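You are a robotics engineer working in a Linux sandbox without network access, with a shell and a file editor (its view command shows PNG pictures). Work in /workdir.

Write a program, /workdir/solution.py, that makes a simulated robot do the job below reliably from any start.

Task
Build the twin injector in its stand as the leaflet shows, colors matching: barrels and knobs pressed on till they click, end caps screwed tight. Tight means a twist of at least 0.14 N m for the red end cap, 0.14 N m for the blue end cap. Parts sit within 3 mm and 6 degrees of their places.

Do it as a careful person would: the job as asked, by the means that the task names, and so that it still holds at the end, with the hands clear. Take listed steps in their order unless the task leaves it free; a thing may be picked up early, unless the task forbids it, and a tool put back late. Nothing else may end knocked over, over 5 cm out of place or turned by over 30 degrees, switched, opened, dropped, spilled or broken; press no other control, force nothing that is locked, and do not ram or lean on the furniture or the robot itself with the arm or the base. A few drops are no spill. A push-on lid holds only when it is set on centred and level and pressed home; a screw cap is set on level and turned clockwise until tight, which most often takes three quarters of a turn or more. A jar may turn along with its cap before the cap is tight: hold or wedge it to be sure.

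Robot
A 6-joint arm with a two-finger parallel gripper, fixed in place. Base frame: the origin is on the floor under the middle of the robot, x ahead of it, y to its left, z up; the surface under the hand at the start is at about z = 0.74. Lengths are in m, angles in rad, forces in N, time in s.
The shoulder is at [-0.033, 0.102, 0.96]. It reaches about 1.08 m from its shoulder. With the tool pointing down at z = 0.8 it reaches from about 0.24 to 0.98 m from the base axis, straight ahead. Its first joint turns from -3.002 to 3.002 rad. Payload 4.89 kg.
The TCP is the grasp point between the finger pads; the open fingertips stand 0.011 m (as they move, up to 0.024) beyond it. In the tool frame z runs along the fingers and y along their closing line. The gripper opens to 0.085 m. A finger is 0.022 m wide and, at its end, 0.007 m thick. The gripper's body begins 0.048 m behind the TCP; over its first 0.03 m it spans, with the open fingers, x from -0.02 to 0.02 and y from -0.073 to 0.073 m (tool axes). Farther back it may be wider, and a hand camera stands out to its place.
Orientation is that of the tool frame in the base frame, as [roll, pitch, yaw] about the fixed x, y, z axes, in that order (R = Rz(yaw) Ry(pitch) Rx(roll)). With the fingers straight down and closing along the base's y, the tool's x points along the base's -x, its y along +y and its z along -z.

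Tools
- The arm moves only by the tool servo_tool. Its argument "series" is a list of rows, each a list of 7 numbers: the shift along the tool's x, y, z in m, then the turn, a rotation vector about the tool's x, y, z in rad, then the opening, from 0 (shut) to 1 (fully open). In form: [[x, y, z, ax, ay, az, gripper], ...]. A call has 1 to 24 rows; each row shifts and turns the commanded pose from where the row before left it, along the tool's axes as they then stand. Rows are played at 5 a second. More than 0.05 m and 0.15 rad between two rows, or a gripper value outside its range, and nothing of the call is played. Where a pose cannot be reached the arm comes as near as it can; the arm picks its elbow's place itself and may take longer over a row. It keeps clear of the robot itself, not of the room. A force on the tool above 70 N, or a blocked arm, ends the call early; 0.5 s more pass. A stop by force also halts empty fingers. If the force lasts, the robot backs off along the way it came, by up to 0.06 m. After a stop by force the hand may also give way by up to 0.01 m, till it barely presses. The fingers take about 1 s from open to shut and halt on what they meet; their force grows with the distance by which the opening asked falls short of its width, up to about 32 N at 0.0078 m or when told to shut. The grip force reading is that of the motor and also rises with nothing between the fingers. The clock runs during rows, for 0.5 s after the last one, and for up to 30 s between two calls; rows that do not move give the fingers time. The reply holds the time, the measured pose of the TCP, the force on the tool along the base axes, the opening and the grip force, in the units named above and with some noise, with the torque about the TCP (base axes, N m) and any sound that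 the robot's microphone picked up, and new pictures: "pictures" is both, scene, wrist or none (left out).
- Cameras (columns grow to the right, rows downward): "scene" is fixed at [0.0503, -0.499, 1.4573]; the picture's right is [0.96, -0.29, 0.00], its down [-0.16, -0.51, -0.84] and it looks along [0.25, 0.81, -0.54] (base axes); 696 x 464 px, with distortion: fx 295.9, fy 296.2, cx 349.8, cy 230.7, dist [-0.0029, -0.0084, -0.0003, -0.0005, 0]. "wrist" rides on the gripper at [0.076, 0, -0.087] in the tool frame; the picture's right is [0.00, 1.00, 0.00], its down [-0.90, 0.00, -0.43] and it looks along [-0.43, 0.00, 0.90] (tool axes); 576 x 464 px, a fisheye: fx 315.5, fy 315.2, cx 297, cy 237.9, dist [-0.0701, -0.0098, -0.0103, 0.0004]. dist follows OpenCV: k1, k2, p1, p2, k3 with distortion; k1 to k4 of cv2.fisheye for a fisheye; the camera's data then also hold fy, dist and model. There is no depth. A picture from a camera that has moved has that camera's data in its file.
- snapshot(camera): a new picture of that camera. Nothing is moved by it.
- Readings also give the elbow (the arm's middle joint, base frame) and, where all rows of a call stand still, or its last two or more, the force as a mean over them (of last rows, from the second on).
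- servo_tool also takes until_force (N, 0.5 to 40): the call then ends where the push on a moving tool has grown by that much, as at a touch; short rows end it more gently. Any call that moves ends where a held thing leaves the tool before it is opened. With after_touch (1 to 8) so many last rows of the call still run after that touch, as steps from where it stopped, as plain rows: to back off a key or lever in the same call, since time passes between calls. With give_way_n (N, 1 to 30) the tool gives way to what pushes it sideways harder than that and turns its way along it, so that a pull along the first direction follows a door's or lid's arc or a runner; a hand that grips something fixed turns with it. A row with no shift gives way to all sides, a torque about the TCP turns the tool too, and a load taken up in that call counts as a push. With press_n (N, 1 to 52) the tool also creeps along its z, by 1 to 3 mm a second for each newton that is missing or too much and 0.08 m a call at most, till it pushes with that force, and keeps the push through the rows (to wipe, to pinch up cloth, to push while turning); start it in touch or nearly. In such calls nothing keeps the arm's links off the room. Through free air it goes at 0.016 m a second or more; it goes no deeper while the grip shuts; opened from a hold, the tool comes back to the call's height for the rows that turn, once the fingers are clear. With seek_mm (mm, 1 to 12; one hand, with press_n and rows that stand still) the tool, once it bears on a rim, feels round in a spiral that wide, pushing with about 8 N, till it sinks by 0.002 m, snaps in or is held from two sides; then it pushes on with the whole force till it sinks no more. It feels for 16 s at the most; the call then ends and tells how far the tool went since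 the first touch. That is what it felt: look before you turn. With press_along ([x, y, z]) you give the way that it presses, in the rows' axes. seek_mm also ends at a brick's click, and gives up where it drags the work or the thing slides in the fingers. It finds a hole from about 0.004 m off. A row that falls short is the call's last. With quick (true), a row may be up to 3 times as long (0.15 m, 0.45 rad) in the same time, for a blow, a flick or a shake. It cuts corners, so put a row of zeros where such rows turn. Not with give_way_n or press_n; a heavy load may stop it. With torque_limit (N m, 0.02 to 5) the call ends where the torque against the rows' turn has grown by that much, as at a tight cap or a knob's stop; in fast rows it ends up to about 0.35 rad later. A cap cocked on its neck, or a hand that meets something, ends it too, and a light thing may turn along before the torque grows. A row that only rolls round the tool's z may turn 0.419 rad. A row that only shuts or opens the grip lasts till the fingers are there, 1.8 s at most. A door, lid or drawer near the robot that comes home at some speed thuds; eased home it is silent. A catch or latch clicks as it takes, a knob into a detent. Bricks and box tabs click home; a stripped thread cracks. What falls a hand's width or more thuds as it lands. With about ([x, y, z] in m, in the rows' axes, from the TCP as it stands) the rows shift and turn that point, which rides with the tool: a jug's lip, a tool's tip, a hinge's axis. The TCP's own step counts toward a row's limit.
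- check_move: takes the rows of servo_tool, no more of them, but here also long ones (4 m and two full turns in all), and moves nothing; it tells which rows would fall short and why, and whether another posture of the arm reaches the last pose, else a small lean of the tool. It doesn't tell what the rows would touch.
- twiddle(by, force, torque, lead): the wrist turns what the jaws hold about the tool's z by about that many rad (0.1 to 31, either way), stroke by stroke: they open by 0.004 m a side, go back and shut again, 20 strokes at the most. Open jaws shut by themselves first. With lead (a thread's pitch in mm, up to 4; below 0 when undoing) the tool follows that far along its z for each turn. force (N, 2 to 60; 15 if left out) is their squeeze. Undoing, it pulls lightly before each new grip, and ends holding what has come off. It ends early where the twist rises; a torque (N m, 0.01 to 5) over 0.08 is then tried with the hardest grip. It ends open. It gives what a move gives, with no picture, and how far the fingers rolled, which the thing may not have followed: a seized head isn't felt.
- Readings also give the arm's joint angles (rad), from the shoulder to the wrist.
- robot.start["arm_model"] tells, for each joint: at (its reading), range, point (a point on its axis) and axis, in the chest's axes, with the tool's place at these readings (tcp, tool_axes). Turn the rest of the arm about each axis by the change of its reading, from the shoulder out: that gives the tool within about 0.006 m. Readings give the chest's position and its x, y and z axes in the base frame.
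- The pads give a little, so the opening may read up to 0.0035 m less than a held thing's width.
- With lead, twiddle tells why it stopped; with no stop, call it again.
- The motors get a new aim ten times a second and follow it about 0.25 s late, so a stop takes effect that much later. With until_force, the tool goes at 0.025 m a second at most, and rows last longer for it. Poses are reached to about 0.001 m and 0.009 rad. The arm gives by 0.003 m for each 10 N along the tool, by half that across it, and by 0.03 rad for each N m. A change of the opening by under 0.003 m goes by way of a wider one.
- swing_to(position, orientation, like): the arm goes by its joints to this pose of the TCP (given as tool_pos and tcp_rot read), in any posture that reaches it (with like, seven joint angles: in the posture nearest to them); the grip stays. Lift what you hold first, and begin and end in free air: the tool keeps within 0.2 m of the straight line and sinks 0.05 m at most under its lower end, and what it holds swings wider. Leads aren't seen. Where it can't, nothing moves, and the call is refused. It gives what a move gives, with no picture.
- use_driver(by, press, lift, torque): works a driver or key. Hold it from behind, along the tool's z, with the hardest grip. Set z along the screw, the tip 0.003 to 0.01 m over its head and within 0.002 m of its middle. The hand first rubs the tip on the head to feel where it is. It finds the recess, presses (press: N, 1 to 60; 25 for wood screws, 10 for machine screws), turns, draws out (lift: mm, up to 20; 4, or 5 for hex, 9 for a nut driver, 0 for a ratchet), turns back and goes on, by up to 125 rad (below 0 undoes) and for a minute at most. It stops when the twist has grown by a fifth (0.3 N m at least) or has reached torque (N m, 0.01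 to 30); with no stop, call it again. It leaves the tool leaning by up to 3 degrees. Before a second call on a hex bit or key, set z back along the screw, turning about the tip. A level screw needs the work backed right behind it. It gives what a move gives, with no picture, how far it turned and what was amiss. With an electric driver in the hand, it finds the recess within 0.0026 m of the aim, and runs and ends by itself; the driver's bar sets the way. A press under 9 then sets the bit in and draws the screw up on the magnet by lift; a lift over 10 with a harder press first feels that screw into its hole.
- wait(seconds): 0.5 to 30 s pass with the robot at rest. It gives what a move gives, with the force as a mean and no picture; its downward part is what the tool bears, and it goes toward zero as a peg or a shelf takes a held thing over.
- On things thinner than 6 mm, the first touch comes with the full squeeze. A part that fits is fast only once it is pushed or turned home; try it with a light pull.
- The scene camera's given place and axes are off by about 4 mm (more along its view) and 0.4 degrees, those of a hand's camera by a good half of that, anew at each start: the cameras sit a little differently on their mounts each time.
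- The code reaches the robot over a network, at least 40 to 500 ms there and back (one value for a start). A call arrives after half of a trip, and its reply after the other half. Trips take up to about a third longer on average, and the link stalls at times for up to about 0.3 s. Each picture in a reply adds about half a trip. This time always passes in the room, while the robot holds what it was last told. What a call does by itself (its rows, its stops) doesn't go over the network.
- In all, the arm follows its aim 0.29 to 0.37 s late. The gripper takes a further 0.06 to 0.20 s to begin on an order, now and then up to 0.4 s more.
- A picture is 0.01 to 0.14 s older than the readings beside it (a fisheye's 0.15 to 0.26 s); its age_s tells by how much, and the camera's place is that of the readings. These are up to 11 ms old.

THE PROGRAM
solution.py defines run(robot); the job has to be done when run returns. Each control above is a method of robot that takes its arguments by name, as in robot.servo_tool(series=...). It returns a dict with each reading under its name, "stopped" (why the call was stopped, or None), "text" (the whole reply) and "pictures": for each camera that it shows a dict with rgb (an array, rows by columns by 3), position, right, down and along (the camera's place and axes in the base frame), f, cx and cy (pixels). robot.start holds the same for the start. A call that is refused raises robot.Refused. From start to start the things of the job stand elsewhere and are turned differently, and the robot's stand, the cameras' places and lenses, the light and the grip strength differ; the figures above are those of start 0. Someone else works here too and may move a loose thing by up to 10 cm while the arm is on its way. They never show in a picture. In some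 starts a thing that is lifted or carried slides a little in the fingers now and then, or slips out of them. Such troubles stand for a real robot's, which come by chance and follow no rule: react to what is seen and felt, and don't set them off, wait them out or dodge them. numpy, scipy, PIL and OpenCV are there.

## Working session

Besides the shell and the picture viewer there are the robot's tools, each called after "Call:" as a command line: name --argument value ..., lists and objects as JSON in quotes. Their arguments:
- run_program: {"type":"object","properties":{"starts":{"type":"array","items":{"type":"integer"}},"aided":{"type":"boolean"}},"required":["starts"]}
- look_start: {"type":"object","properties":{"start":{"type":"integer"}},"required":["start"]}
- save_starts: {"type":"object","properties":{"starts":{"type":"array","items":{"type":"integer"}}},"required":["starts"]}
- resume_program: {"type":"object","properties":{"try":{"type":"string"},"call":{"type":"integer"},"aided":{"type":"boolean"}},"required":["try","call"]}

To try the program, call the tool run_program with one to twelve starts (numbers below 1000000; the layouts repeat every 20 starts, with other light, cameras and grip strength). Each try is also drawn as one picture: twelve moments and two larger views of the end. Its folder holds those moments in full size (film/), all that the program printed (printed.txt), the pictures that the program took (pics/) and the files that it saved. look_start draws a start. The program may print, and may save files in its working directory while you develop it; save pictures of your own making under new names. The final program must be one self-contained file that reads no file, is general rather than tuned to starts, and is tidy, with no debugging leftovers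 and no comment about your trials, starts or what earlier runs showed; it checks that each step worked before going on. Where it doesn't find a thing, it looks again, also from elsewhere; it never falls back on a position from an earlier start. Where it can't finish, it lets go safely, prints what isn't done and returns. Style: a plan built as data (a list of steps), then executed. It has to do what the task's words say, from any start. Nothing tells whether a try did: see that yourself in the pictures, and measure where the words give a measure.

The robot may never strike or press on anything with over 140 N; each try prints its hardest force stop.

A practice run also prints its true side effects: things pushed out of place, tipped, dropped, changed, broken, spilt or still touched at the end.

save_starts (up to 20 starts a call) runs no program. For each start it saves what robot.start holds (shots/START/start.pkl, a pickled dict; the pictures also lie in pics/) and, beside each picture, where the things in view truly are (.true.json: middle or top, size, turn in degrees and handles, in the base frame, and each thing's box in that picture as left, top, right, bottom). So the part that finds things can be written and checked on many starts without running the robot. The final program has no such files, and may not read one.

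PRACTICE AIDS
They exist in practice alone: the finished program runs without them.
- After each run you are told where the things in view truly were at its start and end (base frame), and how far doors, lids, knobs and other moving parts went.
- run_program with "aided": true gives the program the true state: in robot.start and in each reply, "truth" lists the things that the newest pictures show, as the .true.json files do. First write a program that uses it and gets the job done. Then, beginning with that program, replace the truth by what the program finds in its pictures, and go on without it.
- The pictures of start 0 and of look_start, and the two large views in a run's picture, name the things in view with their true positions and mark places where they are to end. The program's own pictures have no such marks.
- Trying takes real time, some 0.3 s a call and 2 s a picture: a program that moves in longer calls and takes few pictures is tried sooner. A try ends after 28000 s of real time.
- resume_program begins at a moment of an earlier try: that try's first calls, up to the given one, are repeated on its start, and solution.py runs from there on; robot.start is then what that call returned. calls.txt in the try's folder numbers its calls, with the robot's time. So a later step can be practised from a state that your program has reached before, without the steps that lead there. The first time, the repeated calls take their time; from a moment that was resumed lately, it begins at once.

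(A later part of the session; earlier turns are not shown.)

```bash
cd /workdir && cat src/30*.py src/40*.py
```

```text
# ---------------------------------------------------------------- pictures

GAMMA = 2.2


def soft(x, lo, hi):
    """0 at lo, rising evenly to 1 at hi."""
    return np.clip((x - lo) / (hi - lo), 0, 1)


def chroma(rgb):
    logs = np.log(rgb.astype(np.float32) + 8)
    return logs[..., 0] - logs[..., 1], logs[..., 2] - logs[..., 1], logs[..., 1]


def sample(image, uv, mode=cv2.INTER_LINEAR):
    """The image's values at pixel places (zero outside it)."""
    flat = np.asarray(uv, np.float32).reshape(-1, 2)
    padded = np.pad(flat, ((0, -len(flat) % 1024), (0, 0))).reshape(-1, 1024, 2)
    values = cv2.remap(image, padded, None, mode)
    return values.reshape(-1, *image.shape[2:])[:len(flat)].reshape(*uv.shape[:-1], *image.shape[2:])


@dataclass
class Optics:
    """What is learnt about the hand camera: its mount's error and the bench's color in it."""
    mount: np.ndarray = field(default_factory=lambda: np.zeros(6))
    wood: np.ndarray = field(default_factory=lambda: np.array([0.27, -0.43]))

    def learn_color(self, replies):
        a, b, light = chroma(np.stack([r["pictures"]["wrist"]["rgb"][:280:4, ::4] for r in replies]))
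        woody = (a > 0.08) & (a < 0.6) & (b < -0.2) & (b > -0.9) & (light > 4.0)
        if woody.sum() > 500:
            self.wood = np.array([np.median(a[woody]), np.median(b[woody])])


def tool_pose(reply):
    return pose(reply["tool_pos"], Rotation.from_euler("xyz", reply["tcp_rot"]).as_matrix())


class View:
    """One picture of the hand camera."""

    def __init__(self, reply, optics):
        picture = reply["pictures"]["wrist"]
        self.tool, self.width, self.rgb = tool_pose(reply), reply["width"], picture["rgb"]
        axes = np.stack([picture["right"], picture["down"], picture["along"]], 1)
        self.given = pose(picture["position"], Rotation.from_matrix(axes).as_matrix())
        self.focal, self.centre = np.array([picture["f"], picture["fy"]]), np.array([picture["cx"], picture["cy"]])
        self.lens = np.r_[picture["dist"][:4][::-1], 1.0]
        self.light = (self.rgb.astype(np.float32) / 255) ** GAMMA
        self.mount(optics.mount)
        self.classify(optics.wood)
        self.clear = self.unhidden()

    def mount(self, error):
        T = self.given @ pose(error[:3], rot(error[3:6]))
        self.eye, self.axes = T[:3, 3], T[:3, :3]

    def classify(self, wood):
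        """self.odds[row, column, color]: how well a pixel fits each color."""
        a, b, light = chroma(cv2.GaussianBlur(self.rgb.astype(np.float32), (0, 0), 0.6))
        a, b = a - wood[0], b - wood[1]
        woody = soft(np.abs(a - 0.03), 0.26, 0.16) * soft(b, 0.25, 0.15) * soft(b, -0.4, -0.25)
        lit = (woody > 0.9) & (light > 3.9)
        light = light - (np.median(light[lit]) if lit.sum() > 3000 else 4.95)
        blue = soft(b - a, 0.9, 1.25)
        red = soft(a + 0.6 * b, 0.25, 0.5) * soft(a, 0.05, 0.25)
        neutral = soft(b - a, 0.25, 0.5) * (1 - blue) * soft(a, 0.05, -0.08)
        odds = np.ones(a.shape + (ELSE + 1,), np.float32)
        odds[..., RED], odds[..., BLUE], odds[..., WOOD] = red, blue, woody * soft(light, -1.3, -0.8)
        odds[..., GOLD] = soft(b + 0.8 * a, -0.17, -0.33)
        odds[..., PINE] = woody * soft(a + b, 0.0, -0.07)
        odds[..., DARK] = neutral * soft(light, -0.1, -0.5)
        odds[..., STEEL] = neutral * soft(light, -0.85, -0.45)
        odds[..., HOLE] = soft(light, -0.2, -0.8)
        self.odds = odds.astype(np.float16)

    def unhidden(self):
        """The pixels inside the lens's circle that the fingers leave free."""
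        mask = np.zeros(self.rgb.shape[:2], np.uint8)
        cv2.circle(mask, tuple(int(c) for c in self.centre), int(self.focal[0] * 0.93), 1, -1)
        return self.masked(mask, finger_boxes(self.width), self.tool, 5)

    def masked(self, mask, solids, T, size):
        for solid in solids:
            uv = self.project(apply(T, solid.skin(10 * MM)))
            uv = uv[np.abs(uv - self.centre).max(1) < 600]
            if len(uv) > 2:
                cv2.fillConvexPoly(mask, cv2.convexHull(np.round(uv).astype(np.int32)), 0)
        return cv2.erode(mask, np.ones((size, size), np.uint8), borderValue=0)

    def past(self, load):
        """The same view without the pixels that a held part covers."""
        view = copy.copy(self)
        if load:
            view.clear = self.masked(self.clear.copy(), load.shape.solids, self.tool @ load.pose, 9)
        return view

    def project(self, points):
        q = (points - self.eye) @ self.axes
        radius = np.hypot(q[..., 0], q[..., 1]) + 1e-12
        angle = np.arctan2(radius, q[..., 2])
        bent = np.where(angle < 1.3, angle * np.polyval(self.lens, angle * angle), 9.0)
        return q[..., :2] * (bent / radius)[..., None] * self.focal + self.centre

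    def rays(self, uv):
        m = (uv - self.centre) / self.focal
        bent = np.linalg.norm(m, axis=-1) + 1e-12
        angle = bent
        for _ in range(8):
            angle = bent / np.polyval(self.lens, np.minimum(angle * angle, 1.7))
        return np.concatenate([m * (np.sin(angle) / bent)[..., None], np.cos(angle)[..., None]], -1) @ self.axes.T

    def on_level(self, uv, z):
        rays = self.rays(uv)
        return self.eye + rays * ((z - self.eye[2]) / rays[..., 2])[..., None]

    def sees(self, points):
        return sample(self.clear, self.project(points), cv2.INTER_NEAREST) > 0

    def odds_at(self, uv):
        column = np.clip(np.round(uv[..., 0]).astype(int), 0, self.odds.shape[1] - 1)
        row = np.clip(np.round(uv[..., 1]).astype(int), 0, self.odds.shape[0] - 1)
        return self.odds[row, column].astype(np.float32)


# ---------------------------------------------------------------- the camera's mount, from the bench's grain

def grain_matches(views, centre):
    """Rows (view, view, pixel, pixel) for spots of the bench's grain that two views show."""
    ticks = np.arange(-0.36, 0.36, MM)
    plane = np.stack(np.meshgrid(centre[0] + ticks, centre[1] + ticks, [BENCH]), -1)[:, :, 0]
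    flats = []
    for view in views:
        uv = view.project(plane).astype(np.float32)
        bare = (view.odds[..., WOOD] > 0.8).astype(np.uint8) * view.clear
        bare = cv2.remap(bare, uv, None, cv2.INTER_NEAREST) * (unit(view.eye - plane)[..., 2] > 0.62)
        tone = np.log(cv2.remap(view.rgb[..., 1].astype(np.float32), uv, None, cv2.INTER_CUBIC).clip(0) + 8)
        tone = cv2.GaussianBlur(tone, (0, 0), 1.0) - cv2.GaussianBlur(tone, (0, 0), 4.0)
        flats.append((np.clip(128 + 1500 * tone, 0, 255).astype(np.uint8),
                      cv2.erode(bare.astype(np.uint8), np.ones((29, 29), np.uint8), borderValue=0)))
    rows = []
    for i, j in itertools.combinations(range(len(views)), 2):
        (first, bare_first), (second, bare_second) = flats[i], flats[j]
        both = bare_first & bare_second
        spots = cv2.goodFeaturesToTrack(first, 80, 0.03, 16, mask=both, blockSize=13) if both.sum() > 2000 else None
        if spots is None:
            continue
        found, ok, _ = cv2.calcOpticalFlowPyrLK(first, second, spots, None, winSize=(23, 23), maxLevel=2)
        for a, b in zip(spots[ok > 0], found[ok > 0]):
            if np.linalg.norm(a - b) < 12:
                patches = [cv2.getRectSubPix(image, (23, 23), tuple(map(float, p))).ravel()
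                           for image, p in ((first, a), (second, b))]
                if np.corrcoef(*patches)[0, 1] > 0.75:
                    rows.append([i, j, *views[i].project(plane[0, 0] + np.r_[a, 0] * MM),
                                 *views[j].project(plane[0, 0] + np.r_[b, 0] * MM)])
    return np.array(rows).reshape(-1, 6)


def calibrate(views, centre):
    """The mount's error that makes the views agree on the grain of the bench."""
    rows = grain_matches(views, centre)

    def misses(x):
        points, pixels = np.zeros((len(rows), 3)), np.zeros((len(rows), 2))
        for k, view in enumerate(views):
            view.mount(x[:6] * MM)
            points[rows[:, 0] == k] = view.on_level(rows[rows[:, 0] == k, 2:4], BENCH + x[6] * MM)
        for k, view in enumerate(views):
            pixels[rows[:, 1] == k] = view.project(points[rows[:, 1] == k])
        return np.r_[(pixels - rows[:, 4:]).ravel(), x * 0.05]

    result = least_squares(misses, np.zeros(7), loss="soft_l1", f_scale=0.3)
    result = least_squares(misses, result.x, loss="cauchy", f_scale=0.4)
    return result.x * MM


# ---------------------------------------------------------------- fitting a shape to edges

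@dataclass
class Fit:
    """support: the share of the outline's points that lie on edges; marks: the same for colored marks and holes."""
    pose: np.ndarray
    support: float = 0.0
    marks: float = 0.0
    count: int = 0

    @property
    def merit(self):
        return 0.6 * self.support + 0.4 * self.marks


class Trace:
    """A shape's outline in one view, with the picture's edges across each of its points."""

    def __init__(self, shape, T, view, reach, others):
        local = inv(T)
        eye = apply(local, view.eye)
        pixel = np.linalg.norm(eye - shape.middle) / view.focal[0]
        points, tangents = shape.edges(eye, max(2.5 * pixel, 1.0 * MM))
        world = apply(T, points)
        uv = view.project(world)
        along = view.project(apply(T, points + 1e-4 * tangents)) - uv
        normal = unit(along)[:, ::-1] * [1, -1]
        distance = np.linalg.norm(points - eye, axis=1)
        sides = [shape.cast(eye, view.rays(uv + s * 0.4 * normal) @ T[:3, :3]) for s in (-1, 1)]
        colors = np.stack([color for _, color in sides], 1)
        keep = (colors[:, 0] != colors[:, 1]) & (np.minimum(sides[0][0], sides[1][0]) > distance - 8 * MM)
        keep &= np.linalg.norm(along, axis=1) > 0.2e-4 / pixel
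        for s in (-2, 2):
            keep &= sample(view.clear, uv + s * normal, cv2.INTER_NEAREST) > 0
        for other, where in others:
            rays = unit(world - view.eye) @ where[:3, :3]
            keep &= other.cast(apply(inv(where), view.eye), rays)[0] > distance - 2 * MM
        self.view, self.points, self.normal, self.colors = view, points[keep], normal[keep], colors[keep]
        self.uv = uv[keep]
        self.offsets = np.arange(-reach, reach + 0.1, 0.5)
        if len(self.points):
            self.search(reach)

    def search(self, reach):
        """self.merit: how much each offset looks like the edge; self.exact: that edge's exact offset."""
        wide = np.arange(-reach - 5, reach + 5.1, 0.5)
        line = self.uv[:, None] + wide[:, None] * self.normal[:, None]
        sideways = self.normal[:, None, ::-1] * [1, -1]
        profile = sum(sample(self.view.light, line + s * sideways, cv2.INTER_CUBIC) for s in (-0.8, 0, 0.8)) / 3
        profile *= 255 / GAMMA * (profile.mean(1, keepdims=True).clip(0) + 0.005) ** (1 / GAMMA - 1)
        slope = np.linalg.norm(ndimage.gaussian_filter1d(profile, 1.3, axis=1, order=1), axis=2) * 2

        def beside(values, pixels):
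            return values[:, 10 + round(2 * pixels):][:, :len(self.offsets)]

        before, here, after = (beside(slope, pixels) for pixels in (-0.5, 0, 0.5))
        peak = (here >= before) & (here > after)
        self.exact = self.offsets + peak * 0.25 * (after - before) / np.maximum(2 * here - before - after, 1e-6)
        odds = self.view.odds_at(line)
        match, mirrored = 1.0, 0.6 * (1 - odds[..., [RED, BLUE]].max(-1))
        for side, way in enumerate((-1, 1)):
            own = odds[np.arange(len(line)), :, self.colors[:, side]]
            alike = np.maximum(own, mirrored * (self.colors[:, side, None] == STEEL))
            plain = (self.colors[:, 1 - side] == ELSE) & (self.colors[:, side] != CHROME)
            inside = np.maximum(beside(alike, 2 * way), 0.8 * plain[:, None] * beside(own, 5 * way))
            match = match * inside * (1 - 0.7 * plain[:, None] * beside(own, -2 * way))
        free = beside(sample(self.view.clear, line, cv2.INTER_NEAREST), 0)
        self.merit = peak * free * match * here / (here + 12) * soft(here, 2, 5)

    def jacobian(self, T, pivot):
        """Pixels across the outline for each shift and each turn about the pivot."""
        world = apply(T, self.points)
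        pull = np.stack([((self.view.project(world + 1e-5 * e) - self.uv) * self.normal).sum(1) / 1e-5
                         for e in np.eye(3)], 1)
        return np.hstack([pull, np.cross(world - pivot, pull)])


def fit(shape, T, views, sigma, others=(), reaches=(10, 5, 3), pivot=None, axes=np.eye(3)):
    """The pose near T at which the shape's outline lies on the views' edges.

    sigma: how far T may be off, in shifts along the axes and turns about them at the pivot (a point of the shape).
    """
    pivot = shape.middle if pivot is None else pivot
    frame = np.kron(np.eye(2), axes) * sigma
    total = np.zeros(6)
    for reach in reaches:
        traces = [t for t in (Trace(shape, T, view, reach, others) for view in views) if len(t.points)]
        if not traces:
            return Fit(T)
        about = apply(T, pivot)
        J = np.concatenate([t.jacobian(T, about) for t in traces]) @ frame
        merit, exact = np.concatenate([t.merit for t in traces]), np.concatenate([t.exact for t in traces])
        rows, step = np.arange(len(J)), np.zeros(6)
        for spread in np.geomspace(reach, max(0.5, reach / 5), 8):
            liking = merit / (1 + ((exact - (J @ step)[:, None]) / spread) ** 2) ** 2
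            best = liking.argmax(1)
            weight = liking[rows, best]
            step = np.linalg.solve(J.T @ (J * weight[:, None]) + np.eye(6), J.T @ (weight * exact[rows, best]) - total)
        total += step
        move = frame @ step
        T = shifted(turned(T, move[3:], about), move[:3])
    met = (np.abs(exact[rows, best] - J @ step) < 1.0) * soft(merit[rows, best], 0.05, 0.3)
    colors = np.concatenate([t.colors for t in traces])
    marks = (colors.min(1) <= GOLD) & (colors.max(1) != ELSE)
    return Fit(T, met.mean(), met[marks].mean() if marks.sum() > 8 else met.mean(), len(met))


# ---------------------------------------------------------------- finding things

CELL, LAYER, LAYERS = 4 * MM, 8 * MM, 20


@dataclass(eq=False)
class Thing:
    kind: Kind
    pose: np.ndarray
    inspected: bool = False

    @property
    def shape(self):
        return self.kind.shape

    @property
    def middle(self):
        return apply(self.pose, self.shape.middle)

    @property
    def skin(self):
        return apply(self.pose, self.shape.skin)


def resting(shape, up):
    """The pose at which a shape lies on z = 0 with that axis up and its middle over the origin."""
    T = pose(R=raising(up))
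    return shifted(T, -np.r_[apply(T, shape.middle)[:2], shape.lowest(T)])


@lru_cache(maxsize=None)
def template(kind, rest):
    """A resting pose, and the spots round it where each color should (weight over 0) or should not show."""
    T = resting(kind.shape, kind.rests[rest][0])
    corners = apply(T, kind.shape.corners)
    size = np.ptp(corners, axis=0).max()
    rim, step = 10 * MM + size / 20, max(CELL, size / 45)
    ticks = [np.arange(lo - rim, hi + rim, step) for lo, hi in zip(corners.min(0)[:2], corners.max(0)[:2])]
    heights = np.arange(0.5, min(LAYERS, corners[:, 2].max() / LAYER + 0.8)) * LAYER
    spots = np.stack(np.meshgrid(*ticks, heights), -1).reshape(-1, 3)
    local = apply(inv(T), spots)
    near = kind.shape.distance(local) < 1.5 * rim
    spots, local = spots[near], local[near]
    rays = [-Z @ T[:3, :3]] + [-tipped(28, toward(a)) @ T[:3, :3] for a in np.arange(6) * np.pi / 3]
    seen = np.stack([kind.shape.cast(local - ray, np.tile(ray, (len(local), 1)))[1] for ray in rays], 1)
    seen[seen == ELSE] = WOOD
    shares = {color: (seen == color).mean(1) for color in range(CHROME)}
    colors = [c for c in shares if (shares[c] > 0.5).sum() > 2 and (c != WOOD or not shares[PINE].any())]
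    random, cues = np.random.default_rng(0), []
    for color in colors:
        for sign, chosen in ((1, shares[color] >= 0.7 * shares[color].max()), (-1, shares[color] < 0.1)):
            picks = random.permutation(np.flatnonzero(chosen))[:40]
            cues += [(*spots[i], color, sign / len(picks) / len(colors)) for i in picks]
    cues = np.array(cues)
    main = max((c for c in colors if c != WOOD), key=lambda c: shares[c].sum())
    strong = spots[shares[main] >= 0.8 * shares[main].max()]
    anchor = strong[np.linalg.norm(strong - strong.mean(0), axis=1).argmin()]
    cues[:, :2] -= anchor[:2]
    return shifted(T, -anchor * [1, 1, 0]), cues, main, int(anchor[2] / LAYER)


class Volume:
    """How well the views agree on each color, cell by cell over the bench."""

    def __init__(self, views, centre, radius):
        ticks = np.arange(-radius, radius, CELL)
        self.grid = np.stack(np.meshgrid(centre[0] + ticks, centre[1] + ticks, [BENCH]), -1)[:, :, 0].astype(np.float32)
        self.bare = self.agreed(views, self.grid)[..., WOOD] > 0.6
        labels, _ = ndimage.label(ndimage.binary_opening(self.bare, iterations=3))
        self.bench = np.zeros(self.bare.shape, np.uint8)
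        if labels.any():
            largest = labels == np.bincount(labels[labels > 0]).argmax()
            cv2.fillConvexPoly(self.bench, cv2.convexHull(np.argwhere(largest)[:, ::-1].astype(np.int32)), 1)
        wide = ndimage.binary_dilation(self.bench, iterations=12)
        self.odds = np.zeros((CHROME, LAYERS + 3) + self.bare.shape, np.uint8)
        for layer in range(LAYERS):
            self.odds[:, layer, wide] = 255 * self.agreed(views, self.grid[wide] + (layer + 0.5) * LAYER * Z).T

    @staticmethod
    def agreed(views, points):
        total, weights = np.zeros(points.shape[:-1] + (CHROME,), np.float32), np.full(points.shape[:-1], 0.3)
        for view in views:
            distance = np.linalg.norm(points - view.eye, axis=-1)
            near = distance < 0.75
            if near.any():
                uv = view.project(points[near])
                weight = sample(view.clear, uv, cv2.INTER_NEAREST) / distance[near] ** 2
                total[near] += view.odds_at(uv)[:, :CHROME] * weight[:, None]
                weights[near] += weight
        return total / weights[..., None]

    def covered(self, things):
        """The cells under the things."""
        mask = np.zeros(self.bare.shape, np.uint8)
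        for thing in things:
            corners = (apply(thing.pose, thing.shape.corners) - self.grid[0, 0])[:, :2] / CELL
            cv2.fillConvexPoly(mask, cv2.convexHull(np.round(corners).astype(np.int32)), 1)
        return mask > 0

    def proposals(self, kind, rest, cells, height, most=8):
        """The best scores and poses for a thing that rests so high over these cells."""
        T, cues, main, layer = template(kind, rest)
        floor, stride = round(height / LAYER), 1 + int(np.ptp(cues[:, :2]) / 0.12)
        rows, columns = np.nonzero((cells & (self.odds[main, layer + floor] > 90))[::stride, ::stride])
        rows, columns = rows * stride, columns * stride
        plain = kind.round and abs(kind.rests[rest][0][2]) == 1
        yaws = np.zeros(1) if plain else np.radians(np.arange(0, 360, 8))
        scores = np.zeros((len(rows), len(yaws)))
        for k, yaw in enumerate(yaws):
            dx, dy = np.round(cues[:, :3] @ rot(yaw * Z)[:2].T / CELL).astype(int).T
            start = np.ravel_multi_index((cues[:, 3].astype(int), (cues[:, 2] / LAYER).astype(int) + floor, 0, 0),
                                         self.odds.shape)
            index = (start + dy * self.bare.shape[1] + dx) + (rows * self.bare.shape[1] + columns)[:, None]
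            scores[:, k] = self.odds.take(index, mode="clip") @ cues[:, 4].astype(np.float32) / 255
        found = []
        while len(found) < most and scores.max(initial=0) > 0.15:
            i, k = np.unravel_index(scores.argmax(), scores.shape)
            place = self.grid[rows[i], columns[i]] + height * Z
            found.append((scores[i, k], pose(place, rot(yaws[k] * Z)) @ T))
            scores[np.ix_(np.hypot(rows - rows[i], columns - columns[i]) < 5 * stride,
                          np.abs(wrap(yaws - yaws[k])) < 1.0)] = 0
        return found


FLOORS = {"board": 22 * MM, "stand": 11.7 * MM}
LEVEL = np.array([6 * MM, 6 * MM, 0, 0, 0, 0.1])
ANYHOW = np.array([4 * MM, 4 * MM, 3 * MM, 0.06, 0.06, 0.06])


def views_of(shape, T, views, most=5):
    """The nearest views that show some of the shape."""
    corners = apply(T, shape.corners)
    showing = [view for view in views if view.sees(corners).mean() > 0.3]
    return sorted(showing, key=lambda view: np.linalg.norm(view.eye - corners.mean(0)))[:most]


def blockers(things, T):
    return [(t.shape, t.pose) for t in things if np.linalg.norm(t.middle - T[:3, 3]) < 0.3]


def locate(kind, T, views, things):
    """A fit near T: as it would lie on the bench, unless the views show it leaning or raised."""
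    views, others = views_of(kind.shape, T, views), blockers(things, T)
    if kind.shape is LEAFLET:
        return fit(kind.shape, T, views, 3 * LEVEL, others, (30, 20, 10, 5, 3))
    flat = fit(kind.shape, T, views, LEVEL, others)
    if len(views) < 2 or not kind.grips:
        return flat
    free = fit(kind.shape, flat.pose, views, ANYHOW, others)
    height, skin = kind.shape.lowest(free.pose) - BENCH, apply(free.pose, kind.shape.skin)
    borne = height > -3 * MM and min([height] + [t.shape.gap(t.pose, skin) for t in things]) < 3 * MM
    differs = kind.shape.apart(free.pose, flat.pose) > 3 * MM
    return free if borne and differs and free.support > flat.support + 0.08 else flat


def overlaps(shape, T, things):
    core = apply(T, 0.2 * shape.middle + 0.8 * shape.skin[::1 + len(shape.skin) // 300])
    return any((t.shape.distance(apply(inv(t.pose), core)) < 0).mean() > 0.2 for t in things)


def guesses_for(kind, volume, known):
    """Scores and poses for a thing that rests on the bench, on or in the board, or on the stand."""
    bench = (volume.bench > 0) & ~volume.covered([t for t in known if t.kind.name in ("leaflet", "board")])
    guesses = []
    for rest, (_, lifts) in enumerate(kind.rests):
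        floors = [(bench, 0.0)]
        for thing in known if kind.grips else []:
            if thing.kind.name in FLOORS:
                sunk = kind.stub * (thing.shape is BOARD and lifts == 0)
                floors += [(volume.covered([thing]), FLOORS[thing.kind.name] - depth * MM) for depth in {0, sunk}]
        guesses += [(score + (0.2 if lifts == 0 else 0), T)
                    for cells, height in floors for score, T in volume.proposals(kind, rest, cells, height)]
    return guesses


def search(kind, wanted, volume, views, known, hints=()):
    """Up to so many things of a kind that the views show besides the known ones. hints: poses to try as well."""
    guesses = sorted(guesses_for(kind, volume, known) + [(0.5, T) for T in hints], key=lambda guess: -guess[0])
    found, merits = [], {}
    for _ in range(wanted + 4):
        guesses = [guess for guess in guesses if not overlaps(kind.shape, guess[1], known + found)]
        if sum(merit > 1.2 for merit in merits.values()) >= wanted or not guesses:
            break
        middles = np.array([apply(T, kind.shape.middle) for _, T in guesses])
        rivals = [i for i, (score, _) in enumerate(guesses)
                  if score > guesses[0][0] - 0.25 and np.linalg.norm(middles[i] - middles[0]) < 0.07][:6]
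        fits = [(guesses[i][0], locate(kind, guesses[i][1], views, known + found)) for i in rivals]
        for f in fits: note(kind, *f)
        score, best = max(fits, key=lambda f: f[0] + f[1].merit)
        if best.merit > max(0.35, 0.85 - score) and not overlaps(kind.shape, best.pose, known + found):
            found.append(Thing(kind, best.pose))
            merits[found[-1]] = score + best.merit
        guesses = [guess for i, guess in enumerate(guesses) if i not in rivals]
    return sorted(found, key=merits.get, reverse=True)[:wanted]
```

```bash
cd /workdir && cat src/50*.py src/60*.py
```

```text
# ---------------------------------------------------------------- the arm

OPEN = 0.085
GIVE = 0.3 * MM


class Trouble(Exception):
    """Something went otherwise than planned."""


class NoWay(Trouble):
    """The arm cannot get there."""


class Stuck(Exception):
    """The job cannot be finished."""


class Chain:
    """The arm's joints: which poses they reach, and where the links then are."""

    def __init__(self, start):
        model = start["arm_model"]
        chest = pose(start["chest position"], np.transpose(start["chest axes"]))
        moving = [i for i, (lo, hi) in enumerate(model["range"]) if hi > lo]
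        self.zero, self.range = np.array(model["at"])[moving], np.array(model["range"])[moving]
        self.points = apply(chest, model["point"])[moving]
        self.axes = unit(np.array(model["axis"])[moving]) @ chest[:3, :3].T
        self.tool = chest @ pose(model["tcp"], Rotation.from_matrix(np.transpose(model["tool_axes"])).as_matrix())
        self.range += [0.12, -0.12]
        self.range[1:3, 0] = -0.15, 0.22
        self.twists = np.array([pose(np.cross(p, a), np.cross(np.eye(3), a)) for p, a in zip(self.points, self.axes)])
        self.twists[:, 3, 3] = 0
        p, a = self.points, self.axes
        elbow, wrist = p[2] + a[1] * ((p[1] - p[2]) @ a[1]), p[4] + a[4] * ((self.tool[:3, 3] - p[4]) @ a[4])
        rods = [(1, p[1], elbow, 0.065), (1, elbow, p[2], 0.07), (2, p[2], p[3], 0.05),
                (3, p[3], p[4], 0.058), (4, p[4], wrist, 0.058)]
        self.balls = np.array([[link, radius, *centre, 1] for link, start, end, radius in rods
                               for centre in span(start, end, np.linalg.norm(end - start) / 0.025)])

    def bearing(self, point):
        return heading(point - self.points[0])

    def radius(self, point):
        return np.linalg.norm((point - self.points[0])[..., :2], axis=-1)

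    def frames(self, q):
        """How each link has moved since the start, for rows of joint angles."""
        angles = (q - self.zero)[..., None, None]
        frames = np.eye(4) + np.sin(angles) * self.twists + (1 - np.cos(angles)) * (self.twists @ self.twists)
        for link in range(1, 6):
            frames[..., link, :, :] = frames[..., link - 1, :, :] @ frames[..., link, :, :]
        return frames

    def forward(self, q):
        return self.frames(q)[:, -1] @ self.tool

    def links(self, q):
        """The centres and radii of balls that hold the arm's links."""
        return (self.frames(q)[self.balls[:, 0].astype(int), :3] @ self.balls[:, 2:, None])[..., 0], self.balls[:, 1]

    def solve(self, targets):
        """Joint angles for poses, in the posture that the arm starts in, and whether they reach them."""
        targets = np.array(targets)
        q = np.tile(self.zero, (len(targets), 1))
        swing = self.bearing(targets[:, :3, 3]) - self.bearing(self.tool[:3, 3])
        q[:, 0] += swing
        q[:, 5] += swing - heading(targets[:, :3, 1]) + heading(self.tool[:3, 1])
        for _ in range(20):
            frames = self.frames(q)
            T = frames[:, -1] @ self.tool
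            error = np.hstack([targets[:, :3, 3] - T[:, :3, 3], rotvec(targets[:, :3, :3] @ T[:, :3, :3].swapaxes(1, 2))])
            if np.abs(error).max() < 1e-5:
                break
            axes = (frames[..., :3, :3] @ self.axes[..., None])[..., 0]
            points = (frames[..., :3, :3] @ self.points[..., None])[..., 0] + frames[..., :3, 3]
            J = np.concatenate([np.cross(axes, T[:, None, :3, 3] - points), axes], 2)
            step = np.linalg.solve(J @ J.swapaxes(1, 2) + 1e-5 * np.eye(6), J @ error[..., None])[..., 0]
            q += step / np.maximum(1, np.abs(step).max(1, keepdims=True) / 0.4)
            q[:, 2] = np.maximum(q[:, 2], 0.15)
        q[:, 5] = wrap(q[:, 5])
        return q, (np.abs(error).max(1) < 3e-4) & ((q > self.range[:, 0]) & (q < self.range[:, 1])).all(1)


class Arm:
    """The robot's moves. aim: the pose that it is told to keep. pinched: the width that the fingers last shut on."""

    def __init__(self, robot):
        self.robot, self.reply = robot, robot.start
        self.aim, self.opening, self.pinched = self.pose, OPEN, OPEN
        self.holding = self.snapped = False

    @property
    def pose(self):
        return tool_pose(self.reply)

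    @property
    def force(self):
        return np.array(self.reply.get("mean force", self.reply["force"]))

    def play(self, rows, **options):
        """Plays rows; tells whether a touch or twist that was asked for ended them."""
        series = [[*map(float, row), float(self.opening / OPEN)] for row in rows]
        self.reply = self.robot.servo_tool(series=series, **options)
        heard, stopped = str(self.reply.get("heard")), self.reply["stopped"]
        self.snapped = "snap" in heard or self.snapped and "pop" not in heard
        if self.holding and self.reply["width"] < self.pinched - 4 * MM:
            self.holding, trouble = False, Trouble("the part has left the fingers")
        elif stopped and "asked" not in stopped:
            trouble = Trouble(stopped)
        elif any(key.startswith("out of reach") for key in self.reply):
            trouble = NoWay("a pose is out of the arm's reach")
        else:
            return bool(stopped)
        self.aim = self.pose
        raise trouble

    def follow(self, poses, still=0, pictures="none", **options):
        steps = [inv(a) @ b for a, b in zip([self.aim] + poses, poses)]
        rows = [np.r_[step[:3, 3], rotvec(step[:3, :3])] for step in steps] + [np.zeros(6)] * still
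        for first in range(0, len(rows), 24):
            if self.play(rows[first:first + 24], pictures=pictures if first + 24 >= len(rows) else "none", **options):
                return True
        self.aim = poses[-1] if poses else self.aim
        if still >= 2 and np.linalg.norm(self.force) < 5 and not options:
            shift, turn = self.pose[:3, 3] - self.aim[:3, 3], rotvec(self.pose[:3, :3] @ self.aim[:3, :3].T)
            self.aim = pose(self.aim[:3, 3] + shift - shift.clip(-0.7 * MM, 0.7 * MM),
                            rot(turn - turn.clip(-0.006, 0.006)) @ self.aim[:3, :3])
        return False

    def move(self, T, step=0.04, **options):
        return self.follow(between(self.aim, T, step), **options)

    def rise(self, by, **options):
        return self.move(shifted(self.aim, by * Z), **options)

    def creep(self, by, force):
        """Goes up or down gently; tells whether a touch ended it."""
        drop = self.aim[2, 3] - self.pose[2, 3]
        touched = self.rise(by, step=4 * MM, until_force=force)
        if touched:
            self.aim = shifted(self.aim, (self.pose[2, 3] + drop - self.aim[2, 3]) * Z)
        return touched

    def centre(self, T, point=np.zeros(3)):
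        """Goes to T, and nudges sideways till a point of the tool is where it should be."""
        self.move(T, still=2)
        for attempt in range(5):
            miss = (apply(T, point) - apply(self.pose, point)) * [1, 1, 0]
            if np.linalg.norm(miss) < (0.45 + 0.06 * attempt) * MM:
                break
            self.move(pose(self.aim[:3, 3] + 0.7 * miss, T[:3, :3]))

    def press(self, force, rows=8, roll=0.0, **options):
        """Pushes straight down, rolling about the tool's z by so much in each row."""
        along = [float(c) for c in -self.aim[2, :3]]
        self.aim = self.aim @ pose(R=rot(rows * roll * Z))
        stopped = self.play([[0, 0, 0, 0, 0, roll]] * rows, press_n=float(force), press_along=along, **options)
        depth = self.pose[2, 3] - GIVE * max(0.0, self.reply["force"][2])
        kept = self.pose if "give_way_n" in options else self.aim
        self.aim = self.pose if stopped else shifted(kept, (depth - kept[2, 3]) * Z)
        return stopped

    def ease(self):
        """Backs off till the tool no longer pushes."""
        for _ in range(3):
            if self.force[2] > 1.5:
                self.rise(GIVE * self.force[2])

    def grip(self, opening, **options):
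        self.opening, self.holding = min(opening, OPEN), False
        self.play([np.zeros(6)] * 2, **options)
        if opening == 0:
            self.pinched, self.holding = self.reply["width"], True


# ---------------------------------------------------------------- choosing holds and ways

MOST_LEAN = np.radians(53)
LEAST_GAP = 1.5 * MM
HEIGHTS = [0.07, 0.13, 0.185, 0.225, 0.265, 0.305, 0.345, 0.385]
OVER_ALL = 0.185


@dataclass(eq=False)
class Hold:
    """A way to hold a part: the tool's pose in the part's frame."""
    grip: Grip
    tool: np.ndarray
    cost: float


@dataclass
class Stance:
    """The hand at a part: the part's pose, the fingers' opening, and how far the hand rises to be clear of it."""
    part: np.ndarray
    opening: float
    rise: float
    cost: float


@dataclass
class Transfer:
    thing: Thing
    hold: Hold
    source: Stance
    target: Stance
    cost: float


@lru_cache(maxsize=None)
def holds(kind):
    found = []
    for rank, grip in enumerate(kind.grips):
        depths = sorted({grip.depth, min(grip.depth, 8), 4, 1})
        for yaw, pitch, depth in itertools.product((0,) if kind.round else (0, np.pi),
                                                   np.radians(np.arange(-180, 180, 7.5)), depths):
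            R = rot((grip.across - 1) * np.pi / 2 * X) @ hand_axes(yaw, pitch)
            tool = pose(np.array(grip.point) * MM + R[:, 2] * (depth * MM - fingertip(grip.width * MM)), R)
            cost = 0.2 * rank + 0.8 * (1 - depth / grip.depth) + 2.5 * min(abs(pitch), 0.4) + 0.1 * (pitch < 0)
            found.append(Hold(grip, tool, cost))
    return sorted(found, key=lambda hold: hold.cost)


def spun(T, count):
    """The same place, turned in even steps about the part's own axis."""
    return [T @ pose(R=rot(2 * np.pi * i / count * Z)) for i in range(count)]


def spins(thing):
    """The poses that a thing may be taken to have; a round one lying has its y level in the first."""
    if not thing.kind.round:
        return [thing.pose]
    level = heading(thing.pose[2, :2]) if slant(thing.pose) % np.pi > 0.1 else 0.0
    return spun(thing.pose @ pose(R=rot(level * Z)), 36)


def raised(T, height, opening, load):
    """T raised till all of the hand and its load are that high."""
    low = min([hand(opening).lowest(T)] + ([load.shape.lowest(T @ load.pose)] if load else []))
    return shifted(T, max(0.0, height - low) * Z)


class Space:
    """What the arm must keep clear of."""

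    def __init__(self, chain, things):
        clouds = [thing.skin for thing in things]
        for thing in things:
            if thing.kind.name == "leaflet":
                behind = pose(thing.pose[:3, 3], rot(heading(thing.pose[:3, 0]) * Z)) @ pose(0.22 * Y)
                clouds.append(apply(behind, WALL.skin))
        self.chain, self.trees = chain, [cKDTree(cloud) for cloud in clouds]

    def gaps(self, T, q, opening, load=None):
        """How near the arm, the hand and what it holds come to each thing."""
        centres, radii = self.chain.links(q)
        bodies = [(hand(opening), T)] + ([(load.shape, T @ load.pose)] if load else [])
        gaps = [FAR]
        for tree in self.trees:
            gaps.append(min(FAR, (tree.query(centres, distance_upper_bound=0.07 + FAR)[0] - radii).min()))
            for shape, where in bodies:
                corners = apply(where, shape.corners)
                if outside(*np.maximum(tree.mins - corners.max(0), corners.min(0) - tree.maxes)) < FAR:
                    gaps[-1] = min(gaps[-1], shape.gap(where, tree.data))
        return np.array(gaps)

    def stance(self, shape, hold, parts, top=0.0, most_lean=MOST_LEAN):
        """The best of the part's poses to hold it at, if any will do. top: a height to rise clear of."""
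        width = hold.grip.width * MM
        parts = np.array(parts)
        tools = parts @ hold.tool
        lean = np.arccos(np.clip(-tools[:, 2, 2], -1, 1))
        low = (tools[:, 2, :3] @ hand(width).corners.T).min(1) + tools[:, 2, 3]
        good = (lean < most_lean) & (low > BENCH + LEAST_GAP)
        if not good.any() or hand(width + 8 * MM).gap(hold.tool, shape.skin) < 2 * MM:
            return None
        parts, tools, lean, low = parts[good], tools[good], lean[good], low[good]
        rises = np.array([max(45 * MM, shape.highest(part) + 28 * MM - z, top + 22 * MM - min(z, shape.lowest(part)))
                          for part, z in zip(parts, low)])
        q, reached = self.chain.solve([*tools, *(shifted(T, rise * Z) for T, rise in zip(tools, rises))])
        q, reached = q.reshape(2, -1, 6), reached.reshape(2, -1).all(0)
        costs = 0.5 * lean + 2 * lean ** 4 + 0.06 * np.abs(q[0, :, 5]) + 1.5 * soft(q[:, :, 2].min(0), 0.45, 0.2)
        best = None
        for i in sorted(np.flatnonzero(reached), key=lambda i: costs[i]):
            for spare, extra in ((16 * MM, 0.0), (8 * MM, 0.3)):
                if best and costs[i] + extra >= best.cost:
                    break
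                gaps = np.minimum(self.gaps(tools[i], q[0, i], width + spare),
                                  self.gaps(shifted(tools[i], rises[i] * Z), q[1, i], width + spare))
                cost = costs[i] + extra + (soft(gaps, 25 * MM, 0) ** 2 + 2 * soft(gaps, 6 * MM, 0)).sum()
                if gaps.min() > LEAST_GAP and not (best and best.cost <= cost):
                    best = Stance(parts[i], width + spare, rises[i], cost)
                if gaps.min() > 12 * MM:
                    break
        return best

    def transfer(self, thing, targets, top=0.0, most_lean=MOST_LEAN):
        """The best way to take a thing and set it at one of the targets, if there is one."""
        best, least, sources = None, np.inf, spins(thing)
        for hold in holds(thing.kind):
            if best and hold.cost + least > best.cost:
                break
            if (np.array(targets)[:, 2, :3] @ hold.tool[:3, 2]).min() > -np.cos(most_lean):
                continue
            source = self.stance(thing.shape, hold, sources)
            target = source and self.stance(thing.shape, hold, targets, top, most_lean)
            if target:
                cost, least = hold.cost + source.cost + target.cost, min(least, 0.7 * (source.cost + target.cost))
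                if not best or cost < best.cost:
                    best = Transfer(thing, hold, source, target, cost)
        return best

    def lifted(self, T, height, opening, load):
        """T raised till all of the hand and its load are that high, and drawn in or out till the arm reaches it."""
        top, outward = raised(T, height, opening, load), toward(self.chain.bearing(T[:3, 3]))
        options = [shifted(top, 0.015 * steps * outward) for steps in sorted(range(-26, 13), key=abs)]
        return options[self.chain.solve(options)[1].argmax()]

    def climb(self, T, height, opening, load):
        """Poses from T to the lifted one, straight up as far as the arm reaches."""
        top = self.lifted(T, height, opening, load)
        straight = between(T, shifted(T, (top[2, 3] - T[2, 3]) * Z), 0.03)
        straight = straight[:np.append(self.chain.solve(straight)[1], False).argmin()]
        return straight + between(([T] + straight)[-1], top, 0.04)

    def gaps_along(self, poses, opening, load):
        """The least gap to each thing on a way."""
        return np.min([self.gaps(T, q, opening, load) for T, q in zip(poses, self.chain.solve(poses)[0])], 0)

    def across(self, a, b):
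        """Poses from a to b with the joints turning evenly."""
        q = self.chain.solve([a, b])[0]
        dense = self.chain.forward(np.linspace(*q, 41))
        shifts = np.linalg.norm(np.diff(dense[:, :3, 3], axis=0), axis=1)
        turns = np.linalg.norm(rotvec(dense[1:, :3, :3] @ dense[:-1, :3, :3].swapaxes(1, 2)), axis=1)
        return list(self.chain.forward(span(*q, 40 * max(shifts.max() / 0.04, turns.max() / 0.135)))[1:-1]) + [b]

    def route(self, start, goal, opening, load, floor):
        """Three legs of poses: up, across and down; above the floor, and no higher than they need to be."""
        best, best_margin = None, -15 * MM
        near = np.linalg.norm(goal[:2, 3] - start[:2, 3]) < 0.08
        ends = [self.gaps_along([T], opening, load) for T in (start, goal)]
        for height in [0.0] * int(near) + [height for height in HEIGHTS if height >= floor]:
            up, down = (self.climb(T, BENCH + height, opening, load) for T in (start, goal))
            across = [raised(T, BENCH + height, opening, load) for T in self.across(up[-1], down[-1])]
            legs = [up, across, down[::-1] + [goal]]
            margin = min((self.gaps_along(leg, opening, load) - 0.7 * allowed).min()
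                         for leg, allowed in zip(legs, (ends[0], FAR if height else np.minimum(*ends), ends[1])))
            if margin >= 0:
                return legs
            if margin > best_margin:
                best, best_margin = legs, margin
        if not best:
            raise NoWay("there is no clear way for the arm")
        return best
```

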